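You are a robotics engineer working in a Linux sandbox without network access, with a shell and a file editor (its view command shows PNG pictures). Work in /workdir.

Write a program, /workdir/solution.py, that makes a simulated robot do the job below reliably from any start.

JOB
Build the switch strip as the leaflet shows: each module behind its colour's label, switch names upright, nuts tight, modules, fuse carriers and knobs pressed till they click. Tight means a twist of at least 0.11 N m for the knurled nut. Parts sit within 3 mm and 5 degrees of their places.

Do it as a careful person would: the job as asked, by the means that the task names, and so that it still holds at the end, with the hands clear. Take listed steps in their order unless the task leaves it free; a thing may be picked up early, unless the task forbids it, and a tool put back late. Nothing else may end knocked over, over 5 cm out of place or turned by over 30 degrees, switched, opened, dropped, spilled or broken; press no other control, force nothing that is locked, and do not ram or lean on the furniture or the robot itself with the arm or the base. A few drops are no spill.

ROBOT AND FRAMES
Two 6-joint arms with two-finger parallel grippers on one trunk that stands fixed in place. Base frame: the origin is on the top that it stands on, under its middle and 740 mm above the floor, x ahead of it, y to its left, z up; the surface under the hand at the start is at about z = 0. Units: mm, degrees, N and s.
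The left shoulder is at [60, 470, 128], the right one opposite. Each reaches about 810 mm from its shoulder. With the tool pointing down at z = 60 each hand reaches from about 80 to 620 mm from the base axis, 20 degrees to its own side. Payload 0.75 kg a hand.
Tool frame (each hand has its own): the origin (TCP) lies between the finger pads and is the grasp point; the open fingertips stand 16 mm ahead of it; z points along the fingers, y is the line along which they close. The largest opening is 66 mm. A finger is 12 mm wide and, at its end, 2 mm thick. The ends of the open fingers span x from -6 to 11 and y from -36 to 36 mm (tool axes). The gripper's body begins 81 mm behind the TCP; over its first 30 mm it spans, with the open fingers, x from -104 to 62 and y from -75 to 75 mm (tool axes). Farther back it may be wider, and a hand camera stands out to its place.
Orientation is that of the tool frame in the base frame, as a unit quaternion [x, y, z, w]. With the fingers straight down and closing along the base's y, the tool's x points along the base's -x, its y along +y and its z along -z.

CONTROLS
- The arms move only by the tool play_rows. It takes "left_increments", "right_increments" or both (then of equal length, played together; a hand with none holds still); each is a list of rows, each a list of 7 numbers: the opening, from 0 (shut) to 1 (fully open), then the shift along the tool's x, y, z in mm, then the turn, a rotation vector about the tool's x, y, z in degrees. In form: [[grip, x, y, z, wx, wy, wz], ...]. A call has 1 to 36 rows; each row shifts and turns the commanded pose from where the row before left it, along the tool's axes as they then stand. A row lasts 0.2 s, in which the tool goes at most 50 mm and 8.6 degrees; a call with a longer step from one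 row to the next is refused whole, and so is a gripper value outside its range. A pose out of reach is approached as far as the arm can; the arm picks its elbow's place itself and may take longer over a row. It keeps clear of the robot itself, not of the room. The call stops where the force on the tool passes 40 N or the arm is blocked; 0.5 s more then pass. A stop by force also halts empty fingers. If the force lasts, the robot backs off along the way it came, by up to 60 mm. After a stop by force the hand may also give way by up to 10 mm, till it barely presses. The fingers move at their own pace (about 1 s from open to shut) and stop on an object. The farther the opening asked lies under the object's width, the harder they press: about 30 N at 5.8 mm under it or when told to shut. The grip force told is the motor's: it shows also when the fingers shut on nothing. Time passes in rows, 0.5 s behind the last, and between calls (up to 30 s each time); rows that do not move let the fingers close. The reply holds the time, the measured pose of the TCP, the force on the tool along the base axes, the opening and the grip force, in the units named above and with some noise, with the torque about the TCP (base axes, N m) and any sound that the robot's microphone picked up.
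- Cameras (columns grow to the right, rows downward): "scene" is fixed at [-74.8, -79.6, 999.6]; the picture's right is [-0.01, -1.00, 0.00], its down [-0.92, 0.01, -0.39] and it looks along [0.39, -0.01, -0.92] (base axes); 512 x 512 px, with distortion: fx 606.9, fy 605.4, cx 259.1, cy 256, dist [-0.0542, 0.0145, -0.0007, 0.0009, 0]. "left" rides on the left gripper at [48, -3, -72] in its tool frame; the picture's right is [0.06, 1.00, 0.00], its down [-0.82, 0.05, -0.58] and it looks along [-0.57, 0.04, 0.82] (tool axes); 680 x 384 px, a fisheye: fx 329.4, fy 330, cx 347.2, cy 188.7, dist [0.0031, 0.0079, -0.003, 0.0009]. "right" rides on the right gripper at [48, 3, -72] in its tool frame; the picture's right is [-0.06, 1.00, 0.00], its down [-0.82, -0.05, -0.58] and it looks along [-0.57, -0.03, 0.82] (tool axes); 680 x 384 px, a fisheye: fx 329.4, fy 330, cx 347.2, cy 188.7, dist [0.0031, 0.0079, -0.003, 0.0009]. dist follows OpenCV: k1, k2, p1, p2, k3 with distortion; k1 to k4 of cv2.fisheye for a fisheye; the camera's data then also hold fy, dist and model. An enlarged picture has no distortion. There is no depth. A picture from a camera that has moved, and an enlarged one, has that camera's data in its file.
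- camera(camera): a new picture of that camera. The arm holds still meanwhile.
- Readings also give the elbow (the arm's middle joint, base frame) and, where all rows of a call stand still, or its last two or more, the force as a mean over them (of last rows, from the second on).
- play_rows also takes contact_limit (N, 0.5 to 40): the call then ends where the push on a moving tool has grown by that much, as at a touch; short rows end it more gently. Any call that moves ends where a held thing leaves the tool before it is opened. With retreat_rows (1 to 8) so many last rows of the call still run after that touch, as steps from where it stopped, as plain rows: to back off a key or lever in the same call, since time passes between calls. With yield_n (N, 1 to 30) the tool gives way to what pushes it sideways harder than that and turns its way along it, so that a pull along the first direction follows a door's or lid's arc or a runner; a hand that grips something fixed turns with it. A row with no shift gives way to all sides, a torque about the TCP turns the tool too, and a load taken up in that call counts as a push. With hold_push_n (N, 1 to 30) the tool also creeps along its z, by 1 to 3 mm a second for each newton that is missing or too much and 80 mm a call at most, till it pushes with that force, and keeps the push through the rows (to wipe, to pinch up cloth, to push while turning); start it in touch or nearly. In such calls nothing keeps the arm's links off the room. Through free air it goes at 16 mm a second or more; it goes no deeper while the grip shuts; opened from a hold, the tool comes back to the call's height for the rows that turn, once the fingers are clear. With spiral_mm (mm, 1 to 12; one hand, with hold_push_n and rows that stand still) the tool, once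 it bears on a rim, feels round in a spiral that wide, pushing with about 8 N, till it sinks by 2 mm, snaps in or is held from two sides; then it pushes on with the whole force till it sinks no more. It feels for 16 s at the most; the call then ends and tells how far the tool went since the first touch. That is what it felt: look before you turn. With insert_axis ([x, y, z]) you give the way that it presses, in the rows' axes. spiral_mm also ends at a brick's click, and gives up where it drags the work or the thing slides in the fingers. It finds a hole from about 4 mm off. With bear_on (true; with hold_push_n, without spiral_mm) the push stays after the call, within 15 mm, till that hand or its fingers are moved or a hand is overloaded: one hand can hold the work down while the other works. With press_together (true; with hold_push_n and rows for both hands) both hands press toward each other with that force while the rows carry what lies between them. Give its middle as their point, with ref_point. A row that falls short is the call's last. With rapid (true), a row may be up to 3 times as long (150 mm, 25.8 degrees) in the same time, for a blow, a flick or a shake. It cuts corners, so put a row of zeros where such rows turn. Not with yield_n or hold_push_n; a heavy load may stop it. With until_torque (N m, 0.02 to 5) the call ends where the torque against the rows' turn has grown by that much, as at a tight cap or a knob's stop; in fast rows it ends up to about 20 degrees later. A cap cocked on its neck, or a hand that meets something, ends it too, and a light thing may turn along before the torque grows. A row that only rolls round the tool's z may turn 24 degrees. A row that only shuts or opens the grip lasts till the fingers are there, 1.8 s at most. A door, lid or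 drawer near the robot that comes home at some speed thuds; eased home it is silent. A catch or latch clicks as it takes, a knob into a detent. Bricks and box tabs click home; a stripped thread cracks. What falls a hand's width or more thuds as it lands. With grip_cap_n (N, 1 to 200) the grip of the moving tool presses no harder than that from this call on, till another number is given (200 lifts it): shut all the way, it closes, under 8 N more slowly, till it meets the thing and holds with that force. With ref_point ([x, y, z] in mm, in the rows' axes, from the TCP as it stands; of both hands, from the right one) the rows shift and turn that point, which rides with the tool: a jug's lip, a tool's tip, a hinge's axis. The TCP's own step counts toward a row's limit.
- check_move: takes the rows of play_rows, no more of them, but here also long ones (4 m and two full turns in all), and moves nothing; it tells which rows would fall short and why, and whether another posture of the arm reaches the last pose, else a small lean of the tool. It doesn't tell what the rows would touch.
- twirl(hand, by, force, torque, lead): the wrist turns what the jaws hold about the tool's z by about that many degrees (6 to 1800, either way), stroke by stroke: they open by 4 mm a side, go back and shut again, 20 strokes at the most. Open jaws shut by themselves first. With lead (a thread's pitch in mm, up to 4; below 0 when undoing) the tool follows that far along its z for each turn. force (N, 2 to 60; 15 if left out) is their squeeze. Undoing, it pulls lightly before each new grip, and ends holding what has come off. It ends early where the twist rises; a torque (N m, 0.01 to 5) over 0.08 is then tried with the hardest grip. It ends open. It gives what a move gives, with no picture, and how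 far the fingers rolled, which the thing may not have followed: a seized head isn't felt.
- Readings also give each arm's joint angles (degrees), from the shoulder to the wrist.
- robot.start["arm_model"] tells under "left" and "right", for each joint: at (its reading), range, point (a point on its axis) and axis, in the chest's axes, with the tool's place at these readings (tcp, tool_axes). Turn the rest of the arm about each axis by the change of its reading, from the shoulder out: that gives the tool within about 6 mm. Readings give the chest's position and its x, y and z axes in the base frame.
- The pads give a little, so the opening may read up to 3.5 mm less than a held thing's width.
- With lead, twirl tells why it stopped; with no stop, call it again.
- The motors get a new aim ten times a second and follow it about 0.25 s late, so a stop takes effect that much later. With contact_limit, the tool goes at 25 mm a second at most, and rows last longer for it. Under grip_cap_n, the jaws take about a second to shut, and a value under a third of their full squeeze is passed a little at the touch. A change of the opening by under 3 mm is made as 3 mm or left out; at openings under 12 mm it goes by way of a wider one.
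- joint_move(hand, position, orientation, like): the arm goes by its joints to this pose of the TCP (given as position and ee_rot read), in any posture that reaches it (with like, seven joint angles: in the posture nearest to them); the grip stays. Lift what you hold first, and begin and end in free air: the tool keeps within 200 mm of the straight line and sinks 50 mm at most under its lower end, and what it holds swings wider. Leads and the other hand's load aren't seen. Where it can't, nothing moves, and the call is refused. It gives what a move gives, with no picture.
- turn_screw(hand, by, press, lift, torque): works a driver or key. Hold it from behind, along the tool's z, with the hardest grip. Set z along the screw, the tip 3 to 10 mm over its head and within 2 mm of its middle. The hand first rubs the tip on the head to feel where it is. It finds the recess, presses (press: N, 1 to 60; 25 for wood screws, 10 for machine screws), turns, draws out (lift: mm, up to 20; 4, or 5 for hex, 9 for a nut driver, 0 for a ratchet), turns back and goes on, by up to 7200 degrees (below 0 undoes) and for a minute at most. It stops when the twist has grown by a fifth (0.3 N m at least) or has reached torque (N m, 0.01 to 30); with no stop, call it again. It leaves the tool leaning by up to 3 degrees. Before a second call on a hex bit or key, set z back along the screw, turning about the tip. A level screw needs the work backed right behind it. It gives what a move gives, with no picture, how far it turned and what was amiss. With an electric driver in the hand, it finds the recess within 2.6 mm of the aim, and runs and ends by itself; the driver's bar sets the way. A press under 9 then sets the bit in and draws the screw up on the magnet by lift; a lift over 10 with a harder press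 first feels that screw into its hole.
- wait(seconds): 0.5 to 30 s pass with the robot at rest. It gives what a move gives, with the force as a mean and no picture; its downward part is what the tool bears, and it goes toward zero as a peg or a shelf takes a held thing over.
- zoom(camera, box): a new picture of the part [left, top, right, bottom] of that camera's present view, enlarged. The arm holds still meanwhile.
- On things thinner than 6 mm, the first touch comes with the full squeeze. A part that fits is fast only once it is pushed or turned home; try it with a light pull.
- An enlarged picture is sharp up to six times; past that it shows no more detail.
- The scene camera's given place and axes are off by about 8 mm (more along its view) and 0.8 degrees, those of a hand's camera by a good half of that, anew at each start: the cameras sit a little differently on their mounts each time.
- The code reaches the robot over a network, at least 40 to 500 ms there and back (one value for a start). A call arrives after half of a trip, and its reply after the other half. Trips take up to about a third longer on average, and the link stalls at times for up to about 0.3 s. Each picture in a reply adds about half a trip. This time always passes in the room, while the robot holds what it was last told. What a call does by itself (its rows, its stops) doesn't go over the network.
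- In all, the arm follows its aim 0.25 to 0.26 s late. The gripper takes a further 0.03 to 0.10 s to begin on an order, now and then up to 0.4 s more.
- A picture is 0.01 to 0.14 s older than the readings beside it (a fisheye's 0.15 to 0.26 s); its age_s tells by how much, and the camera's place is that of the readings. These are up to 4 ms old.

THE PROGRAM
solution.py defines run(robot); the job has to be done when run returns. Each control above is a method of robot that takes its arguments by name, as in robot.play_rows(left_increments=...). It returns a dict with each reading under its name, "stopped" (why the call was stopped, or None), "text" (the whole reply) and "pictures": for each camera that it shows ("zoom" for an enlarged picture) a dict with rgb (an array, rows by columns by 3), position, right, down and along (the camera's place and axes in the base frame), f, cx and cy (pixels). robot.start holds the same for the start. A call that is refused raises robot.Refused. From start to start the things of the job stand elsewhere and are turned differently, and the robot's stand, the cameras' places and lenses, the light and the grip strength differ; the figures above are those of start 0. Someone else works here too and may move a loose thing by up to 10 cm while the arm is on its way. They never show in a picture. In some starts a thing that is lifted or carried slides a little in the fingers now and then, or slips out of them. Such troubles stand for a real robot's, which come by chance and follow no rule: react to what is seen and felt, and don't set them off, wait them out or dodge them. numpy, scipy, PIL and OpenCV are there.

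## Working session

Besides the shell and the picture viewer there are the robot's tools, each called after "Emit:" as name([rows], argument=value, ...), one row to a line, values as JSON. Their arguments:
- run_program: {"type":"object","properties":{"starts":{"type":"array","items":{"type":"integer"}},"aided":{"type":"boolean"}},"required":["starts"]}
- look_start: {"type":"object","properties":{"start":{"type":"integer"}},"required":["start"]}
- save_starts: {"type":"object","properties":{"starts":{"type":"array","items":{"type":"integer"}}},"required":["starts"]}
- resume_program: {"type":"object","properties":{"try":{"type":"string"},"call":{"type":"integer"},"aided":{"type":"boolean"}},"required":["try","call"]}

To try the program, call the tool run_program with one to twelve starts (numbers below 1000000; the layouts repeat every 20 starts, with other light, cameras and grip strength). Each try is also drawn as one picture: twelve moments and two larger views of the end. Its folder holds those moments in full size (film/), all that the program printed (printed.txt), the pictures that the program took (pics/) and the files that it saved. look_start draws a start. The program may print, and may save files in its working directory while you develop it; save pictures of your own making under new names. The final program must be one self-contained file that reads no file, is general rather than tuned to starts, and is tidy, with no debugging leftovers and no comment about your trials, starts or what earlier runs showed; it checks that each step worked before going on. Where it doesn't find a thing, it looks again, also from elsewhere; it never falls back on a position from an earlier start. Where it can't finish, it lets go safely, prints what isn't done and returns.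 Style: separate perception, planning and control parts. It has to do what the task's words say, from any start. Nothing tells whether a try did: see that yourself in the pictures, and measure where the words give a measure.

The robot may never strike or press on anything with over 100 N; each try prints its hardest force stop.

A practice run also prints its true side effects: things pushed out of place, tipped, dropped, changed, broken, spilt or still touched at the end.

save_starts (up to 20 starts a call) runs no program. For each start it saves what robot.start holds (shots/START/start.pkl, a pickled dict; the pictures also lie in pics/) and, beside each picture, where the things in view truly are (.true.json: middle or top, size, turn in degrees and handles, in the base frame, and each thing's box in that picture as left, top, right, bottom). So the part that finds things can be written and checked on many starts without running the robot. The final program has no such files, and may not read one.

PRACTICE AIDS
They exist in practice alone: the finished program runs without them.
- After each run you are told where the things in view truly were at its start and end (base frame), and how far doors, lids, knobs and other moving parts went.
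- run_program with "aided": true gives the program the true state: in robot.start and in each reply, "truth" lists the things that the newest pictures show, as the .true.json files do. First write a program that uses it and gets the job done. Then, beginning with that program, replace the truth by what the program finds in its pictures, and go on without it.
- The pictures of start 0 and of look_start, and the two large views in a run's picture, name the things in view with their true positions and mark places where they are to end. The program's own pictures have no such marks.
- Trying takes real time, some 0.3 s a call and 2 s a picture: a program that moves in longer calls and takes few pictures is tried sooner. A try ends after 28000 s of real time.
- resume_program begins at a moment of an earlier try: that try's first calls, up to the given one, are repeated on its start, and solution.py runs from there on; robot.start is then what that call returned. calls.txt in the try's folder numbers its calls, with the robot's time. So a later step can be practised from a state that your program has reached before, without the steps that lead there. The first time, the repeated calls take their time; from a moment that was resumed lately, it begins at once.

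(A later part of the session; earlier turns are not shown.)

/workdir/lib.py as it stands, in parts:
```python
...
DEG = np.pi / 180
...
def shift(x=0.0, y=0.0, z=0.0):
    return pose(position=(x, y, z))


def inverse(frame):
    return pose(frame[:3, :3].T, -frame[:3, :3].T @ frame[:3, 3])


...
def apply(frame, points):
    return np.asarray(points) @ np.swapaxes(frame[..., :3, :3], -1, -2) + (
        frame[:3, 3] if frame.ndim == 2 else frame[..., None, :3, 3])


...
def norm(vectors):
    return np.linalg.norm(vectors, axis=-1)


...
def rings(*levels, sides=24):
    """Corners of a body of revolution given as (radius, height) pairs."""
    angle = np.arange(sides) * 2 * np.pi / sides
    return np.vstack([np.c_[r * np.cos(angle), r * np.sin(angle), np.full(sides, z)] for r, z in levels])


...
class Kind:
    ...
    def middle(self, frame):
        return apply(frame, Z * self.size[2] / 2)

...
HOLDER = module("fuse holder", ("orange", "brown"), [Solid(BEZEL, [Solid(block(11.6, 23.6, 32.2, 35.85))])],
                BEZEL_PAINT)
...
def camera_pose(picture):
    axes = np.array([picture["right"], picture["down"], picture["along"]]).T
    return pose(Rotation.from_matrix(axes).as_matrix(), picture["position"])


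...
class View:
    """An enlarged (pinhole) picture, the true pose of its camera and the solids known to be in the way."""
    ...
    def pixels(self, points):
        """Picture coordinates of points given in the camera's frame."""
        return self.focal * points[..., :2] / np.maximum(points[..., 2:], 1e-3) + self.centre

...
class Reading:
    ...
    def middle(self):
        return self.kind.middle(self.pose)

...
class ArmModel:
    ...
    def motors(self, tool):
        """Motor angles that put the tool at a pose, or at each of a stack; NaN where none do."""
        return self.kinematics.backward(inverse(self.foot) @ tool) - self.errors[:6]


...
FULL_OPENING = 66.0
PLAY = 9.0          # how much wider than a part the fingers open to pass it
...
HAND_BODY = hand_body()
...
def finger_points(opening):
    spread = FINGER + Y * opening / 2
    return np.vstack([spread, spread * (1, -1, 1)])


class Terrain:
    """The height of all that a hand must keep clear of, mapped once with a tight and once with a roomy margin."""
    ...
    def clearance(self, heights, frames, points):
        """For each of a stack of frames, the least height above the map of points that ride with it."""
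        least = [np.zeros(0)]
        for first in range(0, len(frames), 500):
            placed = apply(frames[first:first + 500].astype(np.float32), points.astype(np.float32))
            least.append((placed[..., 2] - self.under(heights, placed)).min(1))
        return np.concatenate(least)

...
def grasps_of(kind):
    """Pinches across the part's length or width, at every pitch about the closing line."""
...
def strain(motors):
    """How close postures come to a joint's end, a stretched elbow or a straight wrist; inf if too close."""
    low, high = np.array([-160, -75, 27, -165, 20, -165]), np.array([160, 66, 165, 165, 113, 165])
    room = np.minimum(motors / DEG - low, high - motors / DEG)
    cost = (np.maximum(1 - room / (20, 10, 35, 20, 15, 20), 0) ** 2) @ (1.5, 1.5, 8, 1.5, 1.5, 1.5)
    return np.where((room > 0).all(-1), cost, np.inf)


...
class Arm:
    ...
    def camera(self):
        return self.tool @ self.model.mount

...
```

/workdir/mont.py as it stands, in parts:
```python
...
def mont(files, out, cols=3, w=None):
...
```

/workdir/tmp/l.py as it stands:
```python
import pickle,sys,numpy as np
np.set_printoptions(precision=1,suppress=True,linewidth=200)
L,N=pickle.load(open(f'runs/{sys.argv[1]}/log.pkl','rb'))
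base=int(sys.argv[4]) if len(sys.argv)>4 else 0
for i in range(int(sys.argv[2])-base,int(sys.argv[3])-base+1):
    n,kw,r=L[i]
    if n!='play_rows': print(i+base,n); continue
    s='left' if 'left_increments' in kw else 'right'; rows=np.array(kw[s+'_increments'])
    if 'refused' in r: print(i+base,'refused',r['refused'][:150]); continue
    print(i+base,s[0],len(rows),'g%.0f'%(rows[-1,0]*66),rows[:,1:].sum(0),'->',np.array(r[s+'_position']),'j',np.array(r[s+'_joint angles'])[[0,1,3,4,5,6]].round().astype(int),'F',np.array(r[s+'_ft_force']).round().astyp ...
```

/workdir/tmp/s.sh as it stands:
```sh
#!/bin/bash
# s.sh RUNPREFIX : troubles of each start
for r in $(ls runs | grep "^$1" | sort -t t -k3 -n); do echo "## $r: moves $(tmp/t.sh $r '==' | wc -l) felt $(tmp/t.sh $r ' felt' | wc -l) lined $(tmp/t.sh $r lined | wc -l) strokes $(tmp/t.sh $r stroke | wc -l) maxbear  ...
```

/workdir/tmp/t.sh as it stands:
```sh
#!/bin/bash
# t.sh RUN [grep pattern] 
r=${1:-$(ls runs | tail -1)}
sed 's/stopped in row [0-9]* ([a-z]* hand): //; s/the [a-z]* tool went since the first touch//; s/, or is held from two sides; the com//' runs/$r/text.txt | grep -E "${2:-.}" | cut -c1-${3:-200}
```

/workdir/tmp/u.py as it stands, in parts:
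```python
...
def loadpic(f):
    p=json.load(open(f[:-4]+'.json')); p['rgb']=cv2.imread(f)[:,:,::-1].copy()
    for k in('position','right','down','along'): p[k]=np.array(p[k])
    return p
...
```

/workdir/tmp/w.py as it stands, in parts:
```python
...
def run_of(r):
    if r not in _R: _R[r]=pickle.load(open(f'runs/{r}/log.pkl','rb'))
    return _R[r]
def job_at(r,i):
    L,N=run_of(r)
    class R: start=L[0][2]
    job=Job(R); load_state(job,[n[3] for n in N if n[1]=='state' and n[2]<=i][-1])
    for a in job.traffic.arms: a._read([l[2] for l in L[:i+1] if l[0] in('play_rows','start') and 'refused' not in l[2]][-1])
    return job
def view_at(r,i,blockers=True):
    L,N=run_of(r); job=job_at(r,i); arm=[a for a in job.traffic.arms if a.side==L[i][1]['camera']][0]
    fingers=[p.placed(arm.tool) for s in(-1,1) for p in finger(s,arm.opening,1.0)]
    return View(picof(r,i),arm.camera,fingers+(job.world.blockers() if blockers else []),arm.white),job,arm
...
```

Emit:
run_program(starts=[9,3,10,11], aided=true)

```text
start 9: the program ran to its end; ended at 1882 s after 811 calls; force stops 0; side effects: none; picture: runs/033_start9/film.png
truly, at the start (base frame, mm): brass fascia middle [389.0, -220.0, 7.0], turned 93.0 degrees; red switch module middle [297.0, -328.0, 20.0], turned -67.0 degrees; yellow switch module middle [375.0, 37.0, 20.0], turned -55.0 degrees; blue switch module middle [135.0, 78.0, 20.0], turned -113.0 degrees; green switch module middle [207.0, 63.0, 12.0], turned -32.0 degrees; white pilot lamp middle [169.0, -336.0, 12.0], turned 173.0 degrees; orange fuse holder middle [355.0, 126.0, 12.0], turned 26.0 degrees; brown fuse holder middle [229.0, -470.0, 12.0], turned 67.0 degrees; black dimmer module middle [232.0, -320.0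, 30.0], turned -105.0 degrees; teal dimmer module middle [292.0, 174.0, 30.0], turned -117.0 degrees; orange fuse carrier middle [127.0, -165.0, 6.0], turned 96.0 degrees; brown fuse carrier middle [226.0, -261.0, 14.0], turned -68.0 degrees; knurled nut middle [193.0, -12.0, 5.0], turned -73.0 degrees; knurled nut middle [244.0, -47.0, 5.0], turned 73.0 degrees; dimmer knob middle [241.0, -127.0, 9.0], turned -78.0 degrees; dimmer knob middle [161.0, -113.0, 9.0], turned -109.0 degrees
truly, at the end (base frame, mm): brass fascia middle [300.0, -101.0, 37.0], turned 90.0 degrees; red switch module middle [300.0, -16.0, 28.0], turned -90.0 degrees; yellow switch module middle [300.0, -44.0, 28.0], turned -90.0 degrees; blue switch module middle [300.0, -156.0, 28.0], turned -90.0 degrees; green switch module middle [300.0, -184.0, 29.0], turned -90.0 degrees; white pilot lamp middle [300.0, -100.0, 28.0], turned 90.0 degrees; orange fuse holder middle [300.0, -72.0, 26.0], turned -90.0 degrees; brown fuse holder middle [300.0, -128.0, 26.0], turned 90.0 degrees; black dimmer module middle [300.0, 30.0, 38.0], turned 90.0 degrees; teal dimmer module middle [300.0, -230.0, 38.0], turned -90.0 degrees; orange fuse carrier middle [300.0, -72.0, 42.0], turned -90.0 degrees; brown fuse carrier middle [300.0, -128.0, 42.0], turned -90.0 degrees; knurled nut middle [300.0, -230.0, 49.0], turned -24.0 degrees; knurled nut middle [300.0, 30.0, 48.0], turned -163.0 degrees; dimmer knob middle [300.0, -230.0, 66.0], turned 44.0 degrees; dimmer knob middle [300.0, 30.0, 66.0], turned 179.0 degrees
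The switch strip is built.
cpu 89

start 3: the program ran to its end; ended at 2097 s after 892 calls; force stops 0; side effects: none; picture: runs/033_start3/film.png
truly, at the start (base frame, mm): brass fascia middle [472.0, 59.0, 7.0], turned -99.0 degrees; red switch module middle [345.0, -424.0, 20.0], turned -94.0 degrees; yellow switch module middle [371.0, 145.0, 12.0], turned 76.0 degrees; blue switch module middle [289.0, 233.0, 20.0], turned -84.0 degrees; green switch module middle [281.0, 61.0, 12.0], turned 165.0 degrees; white pilot lamp middle [352.0, -533.0, 12.0], turned -105.0 degrees; orange fuse holder middle [284.0, -35.0, 12.0], turned -2.0 degrees; brown fuse holder middle [457.0, -449.0, 12.0], turned 97.0 degrees; black dimmer module middle [228.0, -331.0, 30.0], turned -94.0 degrees; teal dimmer module middle [254.0, 134.0, 30.0], turned -94.0 degrees; orange fuse carrier middle [144.0, -147.0, 6.0], turned -36.0 degrees; brown fuse carrier middle [227.0, -150.0, 14.0], turned -56.0 degrees; knurled nut middle [226.0, -40.0, 5.0], turned -87.0 degrees; knurled nut middle [293.0, -113.0, 5.0], turned -108.0 degrees; dimmer knob middle [304.0, -172.0, 9.0], turned -80.0 degrees; dimmer knob middle [195.0, -88.0, 9.0], turned -69.0 degrees
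truly, at the end (base frame, mm): brass fascia middle [350.0, -100.0, 37.0], turned -90.0 degrees; red switch module middle [350.0, -16.0, 28.0], turned -90.0 degrees; yellow switch module middle [350.0, -44.0, 28.0], turned -90.0 degrees; blue switch module middle [350.0, -156.0, 28.0], turned -90.0 degrees; green switch module middle [350.0, -184.0, 28.0], turned -90.0 degrees; white pilot lamp middle [350.0, -100.0, 28.0], turned 90.0 degrees; orange fuse holder middle [350.0, -72.0, 26.0], turned 90.0 degrees; brown fuse holder middle [350.0, -128.0, 26.0], turned 90.0 degrees; black dimmer module middle [350.0, 30.0, 38.0], turned 90.0 degrees; teal dimmer module middle [350.0, -230.0, 38.0], turned 90.0 degrees; orange fuse carrier middle [350.0, -72.0, 41.0], turned -90.0 degrees; brown fuse carrier middle [350.0, -128.0, 42.0], turned -90.0 degrees; knurled nut middle [350.0, 30.0, 49.0], turned 35.0 degrees; knurled nut middle [350.0, -230.0, 48.0], turned 134.0 degrees; dimmer knob middle [350.0, -230.0, 66.0], turned 21.0 degrees; dimmer knob middle [350.0, 30.0, 66.0], turned -38.0 degrees
The switch strip is built.
cpu 90

start 10: the program ran to its end; ended at 838 s after 404 calls; force stops 0; side effects: strip pump holder is still touched; picture: runs/033_start10/film.png
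truly, at the start (base frame, mm): brass fascia middle [382.0, -158.0, 7.0], turned 83.0 degrees; red switch module middle [191.0, -370.0, 20.0], turned -78.0 degrees; yellow switch module middle [442.0, 79.0, 20.0], turned -110.0 degrees; blue switch module middle [278.0, 232.0, 20.0], turned -119.0 degrees; green switch module middle [226.0, 54.0, 20.0], turned -61.0 degrees; white pilot lamp middle [64.0, -208.0, 12.0], turned -167.0 degrees; orange fuse holder middle [322.0, 297.0, 12.0], turned -172.0 degrees; brown fuse holder middle [106.0, 40.0, 12.0], turned -141.0 degrees; black dimmer module middle [250.0, -372.0, 30.0], turned -101.0 degrees; teal dimmer module middle [328.0, 178.0, 30.0], turned -88.0 degrees; orange fuse carrier middle [256.0, -284.0, 6.0], turned -9.0 degrees; brown fuse carrier middle [180.0, -181.0, 14.0], turned -103.0 degrees; knurled nut middle [148.0, -129.0, 5.0], turned -88.0 degrees; knurled nut middle [256.0, -73.0, 5.0], turned -60.0 degrees; dimmer knob middle [208.0, -127.0, 9.0], turned -163.0 degrees; dimmer knob middle [165.0, -74.0, 9.0], turned -114.0 degrees
truly, at the end (base frame, mm): brass fascia middle [382.0, -158.0, 7.0], turned 83.0 degrees; red switch module middle [300.0, -16.0, 28.0], turned -90.0 degrees; yellow switch module middle [300.0, -44.0, 28.0], turned -90.0 degrees; blue switch module middle [300.0, -156.0, 28.0], turned -90.0 degrees; green switch module middle [300.0, -184.0, 29.0], turned -90.0 degrees; white pilot lamp middle [300.0, -100.0, 28.0], turned -91.0 degrees; orange fuse holder middle [386.0, 282.0, 12.0], turned -170.0 degrees; brown fuse holder middle [119.0, 44.0, 206.0], turned 60.0 degrees; black dimmer module middle [250.0, -372.0, 30.0], turned -101.0 degrees; teal dimmer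 module middle [328.0, 178.0, 30.0], turned -88.0 degrees; orange fuse carrier middle [256.0, -284.0, 6.0], turned -9.0 degrees; brown fuse carrier middle [180.0, -181.0, 14.0], turned -103.0 degrees; knurled nut middle [148.0, -129.0, 5.0], turned -88.0 degrees; knurled nut middle [256.0, -73.0, 5.0], turned -60.0 degrees; dimmer knob middle [208.0, -127.0, 9.0], turned -163.0 degrees; dimmer knob middle [165.0, -74.0, 9.0], turned -114.0 degrees
orange fuse holder at -28 mm: it is no longer where it was
brown fuse holder at +28 mm: no free way
orange fuse holder at -28 mm: no free way
brown fuse holder at +28 mm: no free way
orange fuse holder at -28 mm: no free way
brown fuse holder at +28 mm: no free way
orange fuse holder at -28 mm: no free way
brown fuse holder at +28 mm: no free way
orange fuse holder at -28 mm: no free way
brown fuse holder at +28 mm: no free way
orange fuse holder at -28 mm: no free way
brown fuse holder at +28 mm: no free way
orange fuse holder at -28 mm: no free way
brown fuse holder at +28 mm: no free way
orange fuse holder at -28 mm: no free way
brown fuse holder at +28 mm: no free way
Not done: orange fuse holder at -28 mm, brown fuse holder at +28 mm, black dimmer at -130 mm, teal dimmer at +130 mm, brass fascia at +0 mm, orange fuse carrier at -28 mm, brown fuse carrier at +28 mm, steel nut at -130 mm, steel nut at +130 mm, brass knob at -130 mm, brass knob at +130 mm
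cpu 71

start 11: the program ran to its end; ended at 1353 s after 499 calls; force stops 0; side effects: none; picture: runs/033_start11/film.png
truly, at the start (base frame, mm): brass fascia middle [467.0, -112.0, 7.0], turned 86.0 degrees; red switch module middle [369.0, -331.0, 20.0], turned -115.0 degrees; yellow switch module middle [414.0, 87.0, 20.0], turned -61.0 degrees; blue switch module middle [140.0, 127.0, 12.0], turned -111.0 degrees; green switch module middle [233.0, 88.0, 12.0], turned 42.0 degrees; white pilot lamp middle [170.0, -167.0, 12.0], turned 140.0 degrees; orange fuse holder middle [507.0, 143.0, 12.0], turned -125.0 degrees; brown fuse holder middle [105.0, -317.0, 12.0], turned 144.0 degrees; black dimmer module middle [282.0, -350.0, 30.0], turned -67.0 degrees; teal dimmer module middle [362.0, 200.0, 30.0], turned -101.0 degrees; orange fuse carrier middle [275.0, -282.0, 14.0], turned -63.0 degrees; brown fuse carrier middle [280.0, -73.0, 14.0], turned -83.0 degrees; knurled nut middle [260.0, 15.0, 5.0], turned -92.0 degrees; knurled nut middle [301.0, -13.0, 5.0], turned -88.0 degrees; dimmer knob middle [232.0, -99.0, 9.0], turned -103.0 degrees; dimmer knob middle [299.0, -154.0, 9.0], turned -95.0 degrees
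truly, at the end (base frame, mm): brass fascia middle [467.0, -112.0, 7.0], turned 86.0 degrees; red switch module middle [350.0, -16.0, 28.0], turned -90.0 degrees; yellow switch module middle [350.0, -44.0, 28.0], turned -90.0 degrees; blue switch module middle [350.0, -156.0, 28.0], turned -89.0 degrees; green switch module middle [350.0, -184.0, 28.0], turned -90.0 degrees; white pilot lamp middle [350.0, -100.0, 28.0], turned 90.0 degrees; orange fuse holder middle [350.0, -72.0, 26.0], turned 90.0 degrees; brown fuse holder middle [105.0, -317.0, 12.0], turned 144.0 degrees; black dimmer module middle [282.0, -350.0, 30.0], turned -67.0 degrees; teal dimmer module middle [362.0, 200.0, 30.0], turned -101.0 degrees; orange fuse carrier middle [275.0, -282.0, 14.0], turned -63.0 degrees; brown fuse carrier middle [274.0, -63.0, 6.0], turned -62.0 degrees; knurled nut middle [261.0, 16.0, 5.0], turned -92.0 degrees; knurled nut middle [301.0, -13.0, 5.0], turned -88.0 degrees; dimmer knob middle [232.0, -99.0, 9.0], turned -103.0 degrees; dimmer knob middle [299.0, -154.0, 9.0], turned -95.0 degrees
white pilot lamp at +0 mm: stopped in row 16 (right hand): the held thing left the tool; the commanded pose is now the measured one
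orange fuse holder at -28 mm: it is no longer where it was
brown fuse holder at +28 mm: there is no way to take it
orange fuse holder at -28 mm: stopped in row 10 (right hand): the held thing left the tool; the commanded pose is now the measured one
brown fuse holder at +28 mm: there is no way to take it
brown fuse holder at +28 mm: there is no way to take it
brown fuse holder at +28 mm: there is no way to take it
brown fuse holder at +28 mm: there is no way to take it
brown fuse holder at +28 mm: there is no way to take it
brown fuse holder at +28 mm: there is no way to take it
brown fuse holder at +28 mm: there is no way to take it
Not done: brown fuse holder at +28 mm, black dimmer at -130 mm, teal dimmer at +130 mm, brass fascia at +0 mm, orange fuse carrier at -28 mm, brown fuse carrier at +28 mm, steel nut at -130 mm, steel nut at +130 mm, brass knob at -130 mm, brass knob at +130 mm
cpu 281
```

```bash
cd /workdir && tmp/s.sh 033 | cut -c1-120 | awk '!s[substr($0,6)]++'; tmp/t.sh 033_start10 '.' 170 | sed -n '/== orange fuse holder/,$p' | head -30
```

```text
## 033_start3: moves 29 felt 13 lined 16 strokes 18 maxbear bear15 
## 033_start9: moves 26 felt 12 lined 16 strokes 18 maxbear bear19 
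## 033_start10: moves 16 felt 5 lined 5 strokes 0 maxbear bear15 
 290 !!!! orange fuse holder at -28 mm it is no longer where it was
 399 !!!! brown fuse holder at +28 mm no free way
 404 !!!! orange fuse holder at -28 mm no free way
## 033_start11: moves 17 felt 6 lined 6 strokes 0 maxbear bear15 
 212 search green switch at +84 mm
 315 !!!! white pilot lamp at +0 mm the held thing left the tool; the commanded pose is now the measured one
 327 !!!! brown fuse holder at +28 mm there is no way to take it
 395 search orange fuse holder at -28 mm
 432 !!!! orange fuse holder at -28 mm the held thing left the tool; the commanded pose is now the measured one
 288 == orange fuse holder at -28 mm stage 4.6 l [322.9 295.   12.9] [180.  45.   0.] pitch 37 F [-7.4  5.  -0.9] op 65.7  
 290 relocate 0.01 [ 0.  -6.9  9.1  5.7 -0.  -0. ] {'orange': -128, 'brown': -108}
 290 !!!! orange fuse holder at -28 mm it is no longer where it was
 291 checkpoint
 293 == brown fuse holder at +28 mm stage 4.0 l [106.8  38.2  12.9] [119.3  53.2   0. ] pitch 44 F [-2.8 12.3 -2. ] op 65.7  
 295 relocate 0.89 [0.1 0.1 1.4 0.1 0.4 0.1] {'orange': 185, 'brown': 232}
 301 shut l [-0.8  0.8 -0.1 -0.3 -0.3  0.1] F [ 1.2 -1.9  3.2] op 39.4  
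 305 held 0.89 [ 0.8  0.   0.5 -0.1 -0.1  0. ]
 311 down l [ 1.   0.9  2.   1.   0.3 -0.7] F [ 2.2 -0.5  5.6] op 39.4  
 315 == brown fuse holder at +28 mm stage 3.0 l [117.9  51.5  16.5] [117.9  51.5   0. ] pitch 8 F [-2.4  9.8 -1.6] op 66.0  
 317 relocate 0.90 [-0.   0.2  1.1 -0.1  0.  -1. ] {'orange': 214, 'brown': 252}
 322 shut l [ 0.7  0.  -0.1  0.   0.1  0.3] F [ 0.3 -1.   2.3] op 39.1  
 325 held 0.90 [ 1.  -0.1 -0.2  0.3 -0.2  0.4]
 331 down l [-0.8 -0.5  1.7 -0.2  0.2 -0.1] F [0.3 0.3 5.4] op 39.1  
 335 == brown fuse holder at +28 mm stage 3.0 l [118.4  50.9  16.4] [118.5  50.9   0. ] pitch 7 F [ 1.4 -8.2 -0.2] op 66.0  
 337 relocate 0.90 [-0.8  0.   1.2  0.   0.2 -0. ] {'orange': 211, 'brown': 251}
 341 shut l [ 0.6 -1.2 -0.2  0.1 -0.1  0.5] F [ 0.8 -3.   4.7] op 39.1  
 344 held 0.87 [ 0.1 -0.1 -0.2  0.2  0.1  0.3]
 350 down l [-1.3 -3.1  1.7 -0.8  0.1  0. ] F [ 1.2 -4.2  3.6] op 39.1  
 354 == brown fuse holder at +28 mm stage 3.0 l [119.1  47.5  16.8] [119.2  47.5   0. ] pitch 7 F [ 2.9 -8.8  0.3] op 66.0  
 356 relocate 0.93 [-0.7 -0.5  0.9 -0.3  0.1 -0. ] {'orange': 222, 'brown': 260}
 360 shut l [-0.   1.1  1.1 -0.   0.2  0.3] F [-0.2 -3.1  1.8] op 39.1  
 363 held 0.87 [ 0.5  0.   0.6  0.4 -0.3  0.3]
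 369 down l [-0.8 -1.2  1.6 -0.2  0.  -0.1] F [-0.3 -1.6  0.7] op 39.1  
 373 == brown fuse holder at +28 mm stage 3.0 l [119.6  46.6  16.7] [119.7  46.6   0. ] pitch 7 F [ 2.8 -9.  -0.2] op 66.0  
 375 relocate 0.94 [-0.7 -0.3  1.1 -0.1  0.2  0.2] {'orange': 227, 'brown': 266}
 379 shut l [-0.8 -0.   0.7 -0.1  0.2  0.1] F [-0.  -1.7  2.9] op 39.1  
 382 held 0.65 [ 1.3  0.9 -7.2  1.3 -5.2  0.9]
 387 down l [-1.2 -1.9  3.3 -0.4  0.4 -0.2] F [0.4 0.1 4.8] op 39.1  
 391 == brown fuse holder at +28 mm fit 0.0 r [121.9  44.5  16.3] [ 300.9 -129.9    8. ] pitch 0 F [ 5.7 -0.1  3.8] op 65.7  
```

View /workdir/runs/033_start11/film.png

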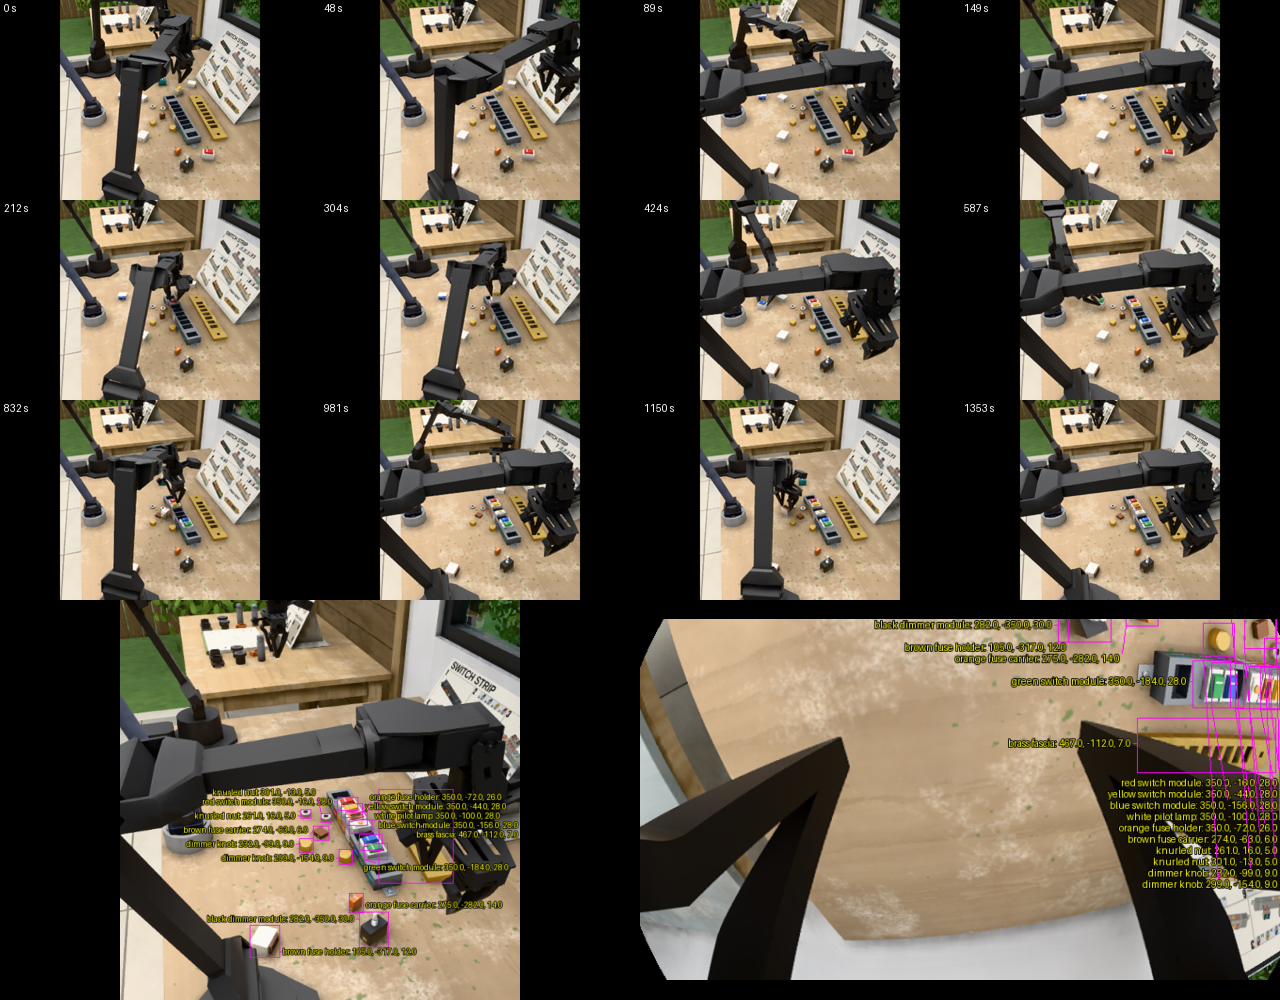

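```bash
cd /workdir && cat > tmp/p1.py <<'E'
from tmp.w import *
job=job_at('033_start11',499); w=job.world
th=min(w.things,key=lambda t:norm(t.middle[:2]-(105,-317))); print(th.middle,th.readings[0].pose)
ter=Terrain(w,th); src=th.readings[0].pose
print([ (a.side, (a.kinematics.limits/DEG).round().tolist()) for a in job.traffic.arms][0])
for arm in job.traffic.arms:
    for g in grasps_of(HOLDER):
        t=src@g.tool
        if t[2,2]<-0.3 and abs(t[2,1])<0.2:
            m=arm.model.motors(t); m2=arm.model.motors(shift(z=45)@t)
            if arm.side=='left' and np.isnan(m).any(): continue
            print(arm.side[0],g.width,t[:3,2].round(2).tolist(),(m/DEG).round(),'%.1f %.1f'%(strain(m),strain(m2)),'body %.0f'%ter.clearance(ter.roomy,t[None],HAND_BODY)[0],'tight %.0f'%ter.clearance(ter.tight,t[None],HAND_BODY)[0],'fing %.1f'%ter.clearance(ter.tight,t[None],finger_points(g.width+PLAY))[0], 'up %.0f'%ter.clearance(ter.roomy, shift(z=70) @ t[None], finger_points(FULL_OPENING)[::5])[0])
E
python3 -m tmp.p1; python3 tmp/l.py 033_start10 391 404 | cut -c1-170
```

```text
[ 111.2 -314.5   12.9] [[   0.     0.6    0.8   98.2]
 [  -0.     0.8   -0.6 -305.1]
 [  -1.    -0.     0.    12.7]
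 [   0.     0.     0.     1. ]]
('right', [[-175.0, 175.0], [-104.0, 70.0], [2.0, 178.0], [-175.0, 175.0], [-105.0, 126.0], [-175.0, 175.0]])
r 40.0 [0.75, -0.54, -0.37] [112.  25. 134. -33.  89. 169.] inf 1.6 body -15 tight -15 fing 8.2 up -6
r 40.0 [0.7, -0.51, -0.49] [111.  19. 136. -33.  85. 167.] inf 1.3 body -1 tight -1 fing 8.5 up -2
r 40.0 [0.65, -0.47, -0.6] [109.  13. 139. -32.  80. 164.] 1.9 1.1 body 12 tight 12 fing -67.7 up 2
r 40.0 [0.58, -0.42, -0.7] [106.   7. 142. -31.  75. 160.] 1.8 1.0 body -18 tight 26 fing -69.1 up 5
r 40.0 [0.5, -0.36, -0.79] [103.   1. 144. -29.  71. 156.] 1.8 0.9 body -21 tight -14 fing -66.4 up -14
r 40.0 [0.41, -0.3, -0.86] [ 99.  -5. 147. -27.  66. 150.] 1.9 1.1 body -23 tight -23 fing -70.9 up -10
r 40.0 [0.32, -0.23, -0.92] [ 94. -11. 149. -24.  62. 143.] 2.3 1.4 body -25 tight -25 fing -72.3 up -7
r 40.0 [0.22, -0.16, -0.96] [ 88. -16. 151. -19.  57. 134.] 2.9 1.7 body -28 tight -21 fing -70.7 up -9
r 40.0 [0.11, -0.08, -0.99] [ 80. -20. 153. -13.  54. 122.] 3.4 2.0 body -25 tight -23 fing -71.4 up -10
r 40.0 [0.01, -0.01, -1.0] [ 71. -22. 154.  -4.  51. 108.] 3.9 2.4 body -20 tight -20 fing -73.5 up -14
r 40.0 [-0.1, 0.07, -0.99] [ 61. -23. 156.   6.  50.  91.] 4.3 2.6 body -26 tight -26 fing -76.5 up -15
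r 40.0 [-0.2, 0.15, -0.97] [ 51. -22. 156.  16.  51.  74.] 4.5 2.8 body -34 tight -34 fing -80.2 up -16
r 40.0 [-0.3, 0.22, -0.93] [ 41. -19. 156.  24.  54.  59.] 4.5 3.0 body -43 tight -43 fing -84.6 up -19
r 40.0 [-0.4, 0.29, -0.87] [ 33. -15. 156.  30.  58.  46.] 4.4 3.1 body -54 tight -54 fing -89.5 up -29
r 40.0 [-0.49, 0.35, -0.8] [ 26.  -9. 155.  34.  62.  35.] 4.2 3.1 body -66 tight -66 fing -94.9 up -37
r 40.0 [-0.57, 0.41, -0.71] [ 20.  -2. 154.  37.  66.  27.] 3.8 3.0 body -78 tight -78 fing -100.6 up -40
r 40.0 [-0.64, 0.46, -0.62] [ 16.   5. 152.  38.  69.  20.] 3.3 2.8 body -92 tight -92 fing -106.7 up -43
r 40.0 [-0.7, 0.5, -0.51] [ 13.  13. 151.  39.  73.  14.] 2.7 2.6 body -105 tight -105 fing -112.9 up -47
r 40.0 [-0.75, 0.54, -0.39] [ 10.  20. 148.  40.  77.   9.] 2.2 2.3 body -119 tight -119 fing -119.1 up -50
r 40.0 [-0.75, 0.54, -0.39] [  11.   18.  149.   40.   78. -170.] inf 3.4 body -103 tight -103 fing -116.0 up -46
r 40.0 [-0.7, 0.5, -0.51] [  13.   11.  151.   40.   74. -165.] 4.4 3.1 body -91 tight -91 fing -108.9 up -39
r 40.0 [-0.64, 0.46, -0.62] [  17.    4.  153.   39.   70. -159.] 4.1 3.0 body -78 tight -78 fing -101.9 up -34
r 40.0 [-0.57, 0.41, -0.71] [  22.   -4.  154.   37.   66. -152.] 4.1 3.0 body -66 tight -66 fing -95.1 up -30
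r 40.0 [-0.49, 0.35, -0.8] [  28.  -10.  156.   35.   62. -143.] 4.2 3.1 body -56 tight -56 fing -88.7 up -26
r 40.0 [-0.4, 0.29, -0.87] [  35.  -16.  156.   30.   58. -132.] 4.5 3.1 body -46 tight -46 fing -82.8 up -23
r 40.0 [-0.3, 0.22, -0.93] [  44.  -20.  156.   24.   54. -119.] 4.5 3.0 body -37 tight -37 fing -77.5 up -20
r 40.0 [-0.2, 0.15, -0.97] [  53.  -23.  156.   16.   51. -103.] 4.4 2.8 body -30 tight -30 fing -73.3 up -17
r 40.0 [-0.1, 0.07, -0.99] [ 64. -23. 155.   6.  50. -86.] 4.2 2.6 body -24 tight -24 fing -71.2 up -16
r 40.0 [0.01, -0.01, -1.0] [ 73. -22. 154.  -4.  51. -70.] 3.8 2.3 body -20 tight -20 fing -70.1 up -14
r 40.0 [0.11, -0.08, -0.99] [ 82. -19. 152. -13.  53. -56.] 3.3 2.0 body -24 tight -21 fing -70.9 up -14
r 40.0 [0.22, -0.16, -0.96] [ 89. -15. 151. -19.  57. -44.] 2.8 1.6 body -23 tight -23 fing -72.6 up -13
r 40.0 [0.32, -0.23, -0.92] [ 95.  -9. 148. -24.  61. -35.] 2.2 1.3 body -27 tight -22 fing -72.0 up -9
r 40.0 [0.41, -0.3, -0.86] [100.  -4. 146. -27.  66. -28.] 1.7 1.0 body -26 tight -20 fing -69.2 up -10
r 40.0 [0.5, -0.36, -0.79] [104.   2. 144. -29.  70. -23.] 1.2 0.8 body -24 tight 33 fing -72.1 up 6
r 40.0 [0.58, -0.42, -0.7] [107.   8. 141. -30.  75. -19.] 0.8 0.5 body 13 tight 13 fing -66.8 up 3
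r 40.0 [0.65, -0.47, -0.6] [109.  15. 138. -32.  79. -15.] 0.5 0.3 body -7 tight -7 fing 8.9 up -0
r 40.0 [0.7, -0.51, -0.49] [111.  21. 136. -32.  84. -13.] 0.2 0.2 body -27 tight -27 fing 8.5 up -4
r 40.0 [0.75, -0.54, -0.37] [112.  27. 133. -33.  88. -10.] 0.1 0.1 body -46 tight -46 fing 8.2 up -9
391 zoom
392 l 23 g66 [-277.2  188.  -214.9   -5.8  -11.6   57.7] -> [301.5 484.9 247.3] j [ -4 -22 108   1  94  -1] F [ 3 -1  0] op 66.0  
393 r 32 g66 [-112.5  633.9  184.     1.5    0.3  -59.4] -> [127.6  47.6  57.1] j [83 39 64 -1 78 27] F [ -1 -13   0] op 65.7  
394 zoom
395 r 1 g49 [0. 0. 0. 0. 0. 0.] -> [127.1  48.6  57.4] j [83 39 64 -1 79 27] F [ -2 -13   0] op 48.7  
396 r 5 g49 [ 9.1  6.1 12.8 -1.8 -0.3 -0.7] -> [120.4  46.9  46.1] j [83 38 68  0 74 27] F [1 2 2] op 48.7  
397 r 5 g49 [-3.3  1.6  3.2  0.  -0.4  0.7] -> [119.6  48.2  41.9] j [83 38 68  0 73 28] F [ 0 -3  1] op 48.7  
398 r 1 g0 [0. 0. 0. 0. 0. 0.] -> [119.9  47.9  41.7] j [83 38 68  0 73 28] F [ -2 -11   0] op 38.8  
399 r 12 g0 [  -2.8    1.3 -125.6   -0.     0.    -0.6] -> [119.3  46.4 165.5] j [84 35 50  0 95 27] F [ -2 -14  -5] op 38.8  
400 r 1 g0 [0. 0. 0. 0. 0. 0.] -> [119.3  46.4 165.5] j [84 35 50  0 95 27] F [ -1 -15  -5] op 38.8  
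401 r 7 g0 [  0.4  -0.7 -61.9   0.3   0.3  -0.1] -> [119.5  47.6 229.6] j [ 84  44  21   0 116  27] F [ -2 -14  -6] op 38.8  
402 r 1 g0 [0. 0. 0. 0. 0. 0.] -> [119.5  47.6 229.7] j [ 84  44  21   0 116  27] F [ -2 -13  -6] op 38.8  
403 r 1 g0 [0. 0. 0. 0. 0. 0.] -> [119.5  47.6 229.7] j [ 84  44  21   0 116  27] F [ -2 -14  -6] op 38.8  
404 r 1 g0 [0. 0. 0. 0. 0. 0.] -> [119.5  47.6 229.7] j [ 84  44  21   0 116  27] F [ -2 -13  -6] op 38.8  
```

```bash
cd /workdir && ls runs/033_start11 runs/033_start11/film; python3 - <<'E'
import cv2,glob,numpy as np
fs=sorted(glob.glob('runs/033_start11/film/*'))
ims=[cv2.imread(f) for f in (fs[1],fs[7],sorted(glob.glob('runs/033_start10/film/*'))[10])]
print([i.shape for i in ims])
ims=[cv2.resize(i,(int(i.shape[1]*600/i.shape[0]),600)) for i in ims]
cv2.imwrite('tmp/a.png',np.hstack(ims))
E
```

```text
runs/033_start11:
calls.txt
film
film.png
log.pkl
o0055_relocate.jpg
o0063_held.jpg
o0092_relocate.jpg
o0103_held.jpg
o0115_relocate.jpg
o0123_held.jpg
o0146_relocate.jpg
o0153_held.jpg
o0163_relocate.jpg
o0171_held.jpg
o0184_relocate.jpg
o0192_held.jpg
o0231_relocate.jpg
o0242_held.jpg
o0255_relocate.jpg
o0265_held.jpg
o0290_relocate.jpg
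o0299_held.jpg
o0309_relocate.jpg
o0323_relocate.jpg
o0330_seated.jpg
o0340_relocate.jpg
o0353_held.jpg
o0366_relocate.jpg
o0375_held.jpg
o0402_relocate.jpg
o0411_held.jpg
o0424_relocate.jpg
o0439_seated.jpg
o0446_relocate.jpg
o0454_held.jpg
o0464_relocate.jpg
o0472_held.jpg
pics
printed.txt
solution.py
text.txt

runs/033_start11/film:
00_0s.png
01_48s.png
02_89s.png
03_149s.png
04_212s.png
05_304s.png
06_424s.png
07_587s.png
08_832s.png
09_981s.png
10_1150s.png
11_1353s.png
[(400, 640, 3), (400, 640, 3), (400, 640, 3)]
```

View /workdir/tmp/a.png

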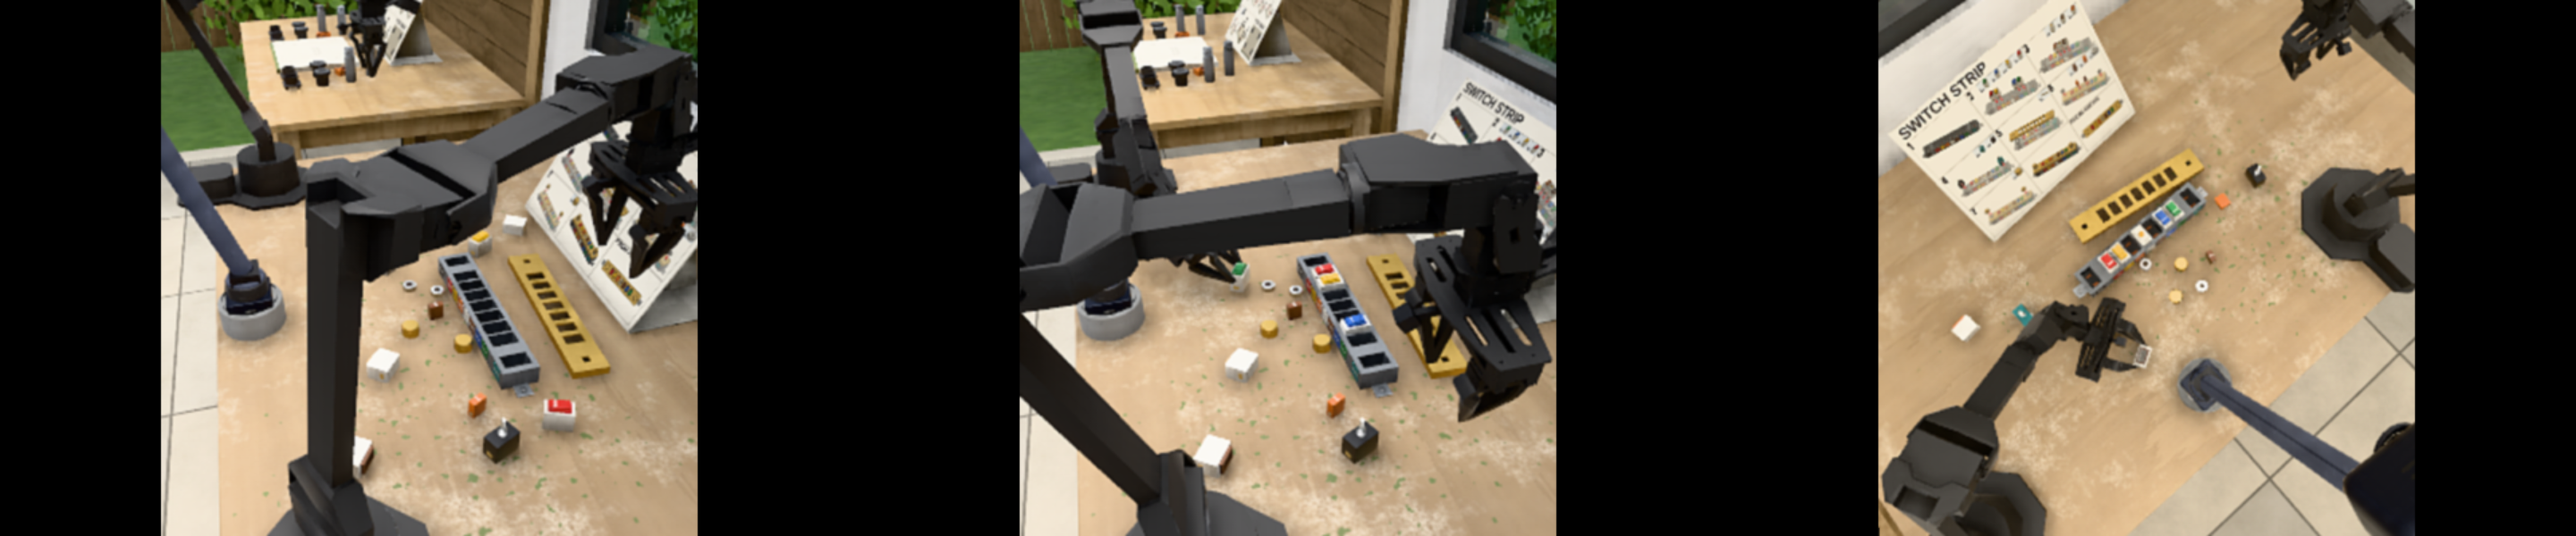

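```bash
cd /workdir && cat > tmp/p2.py <<'E'
from tmp.w import *
ims=[]
def circ(v,im,c,r,z,col):
    p=v.pixels(apply(inverse(v.camera),rings((r,z),sides=40)+(*c,0))); cv2.polylines(im,[p.round().astype(np.int32)],True,col,1,cv2.LINE_AA)
for r,want in (('033_start11',(105,-317)),('033_start10',(106,40))):
    L,N=run_of(r); got=0
    for i,l in enumerate(L):
        if l[0]!='zoom' or i<40: continue
        try: v,job,arm=view_at(r,max(i,0),False)
        except Exception as e: continue
        c=np.array((60,-470)) if want[1]<0 else np.array((0,0))
        px=v.pixels(apply(inverse(v.camera),np.array([*c,20])+ (np.r_[(np.array(want)-c)/norm(np.array(want)-c)*(80 if want[1]<0 else 30),0])))
        if (px>30).all() and (px<v.size-30).all() and got<3:
            im=np.clip(v.image,0,255).astype(np.uint8)[:,:,::-1].copy(); im=(255*(im/255)**.6).astype(np.uint8)
            for rr,z,col in (((105,0,(0,0,255)),(105,20,(0,255,0)),(55,20,(255,0,0)),(55,80,(255,255,0))) if want[1]<0 else ((48,0,(0,0,255)),(48,35,(0,255,0)),(35,80,(255,0,0)))): circ(v,im,c,rr,z,col)
            ims.append(cv2.resize(im,(500,500))); got+=1; print(r,i,v.camera[:3,3])
p=loadpic('start0/pics/000_scene.png'); v=View(p,camera_pose(p)); im=p['rgb'][:,:,::-1].copy()
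for rr,z,col in ((48,0,(0,0,255)),(48,35,(0,255,0))): circ(v,im,(0,0),rr,z,col)
for rr,z,col in ((105,0,(0,0,255)),(105,20,(0,255,0))): circ(v,im,(60,-470),rr,z,col)
ims.append(cv2.resize(im,(500,500)))
mont(ims,'tmp/a.png',4,500)
E
python3 -m tmp.p2
```

```text
033_start11 402 [494.9 181.8  78. ]
033_start10 50 [ 19.6 157.5 330.1]
033_start10 295 [178.7 101.4  79.7]
```

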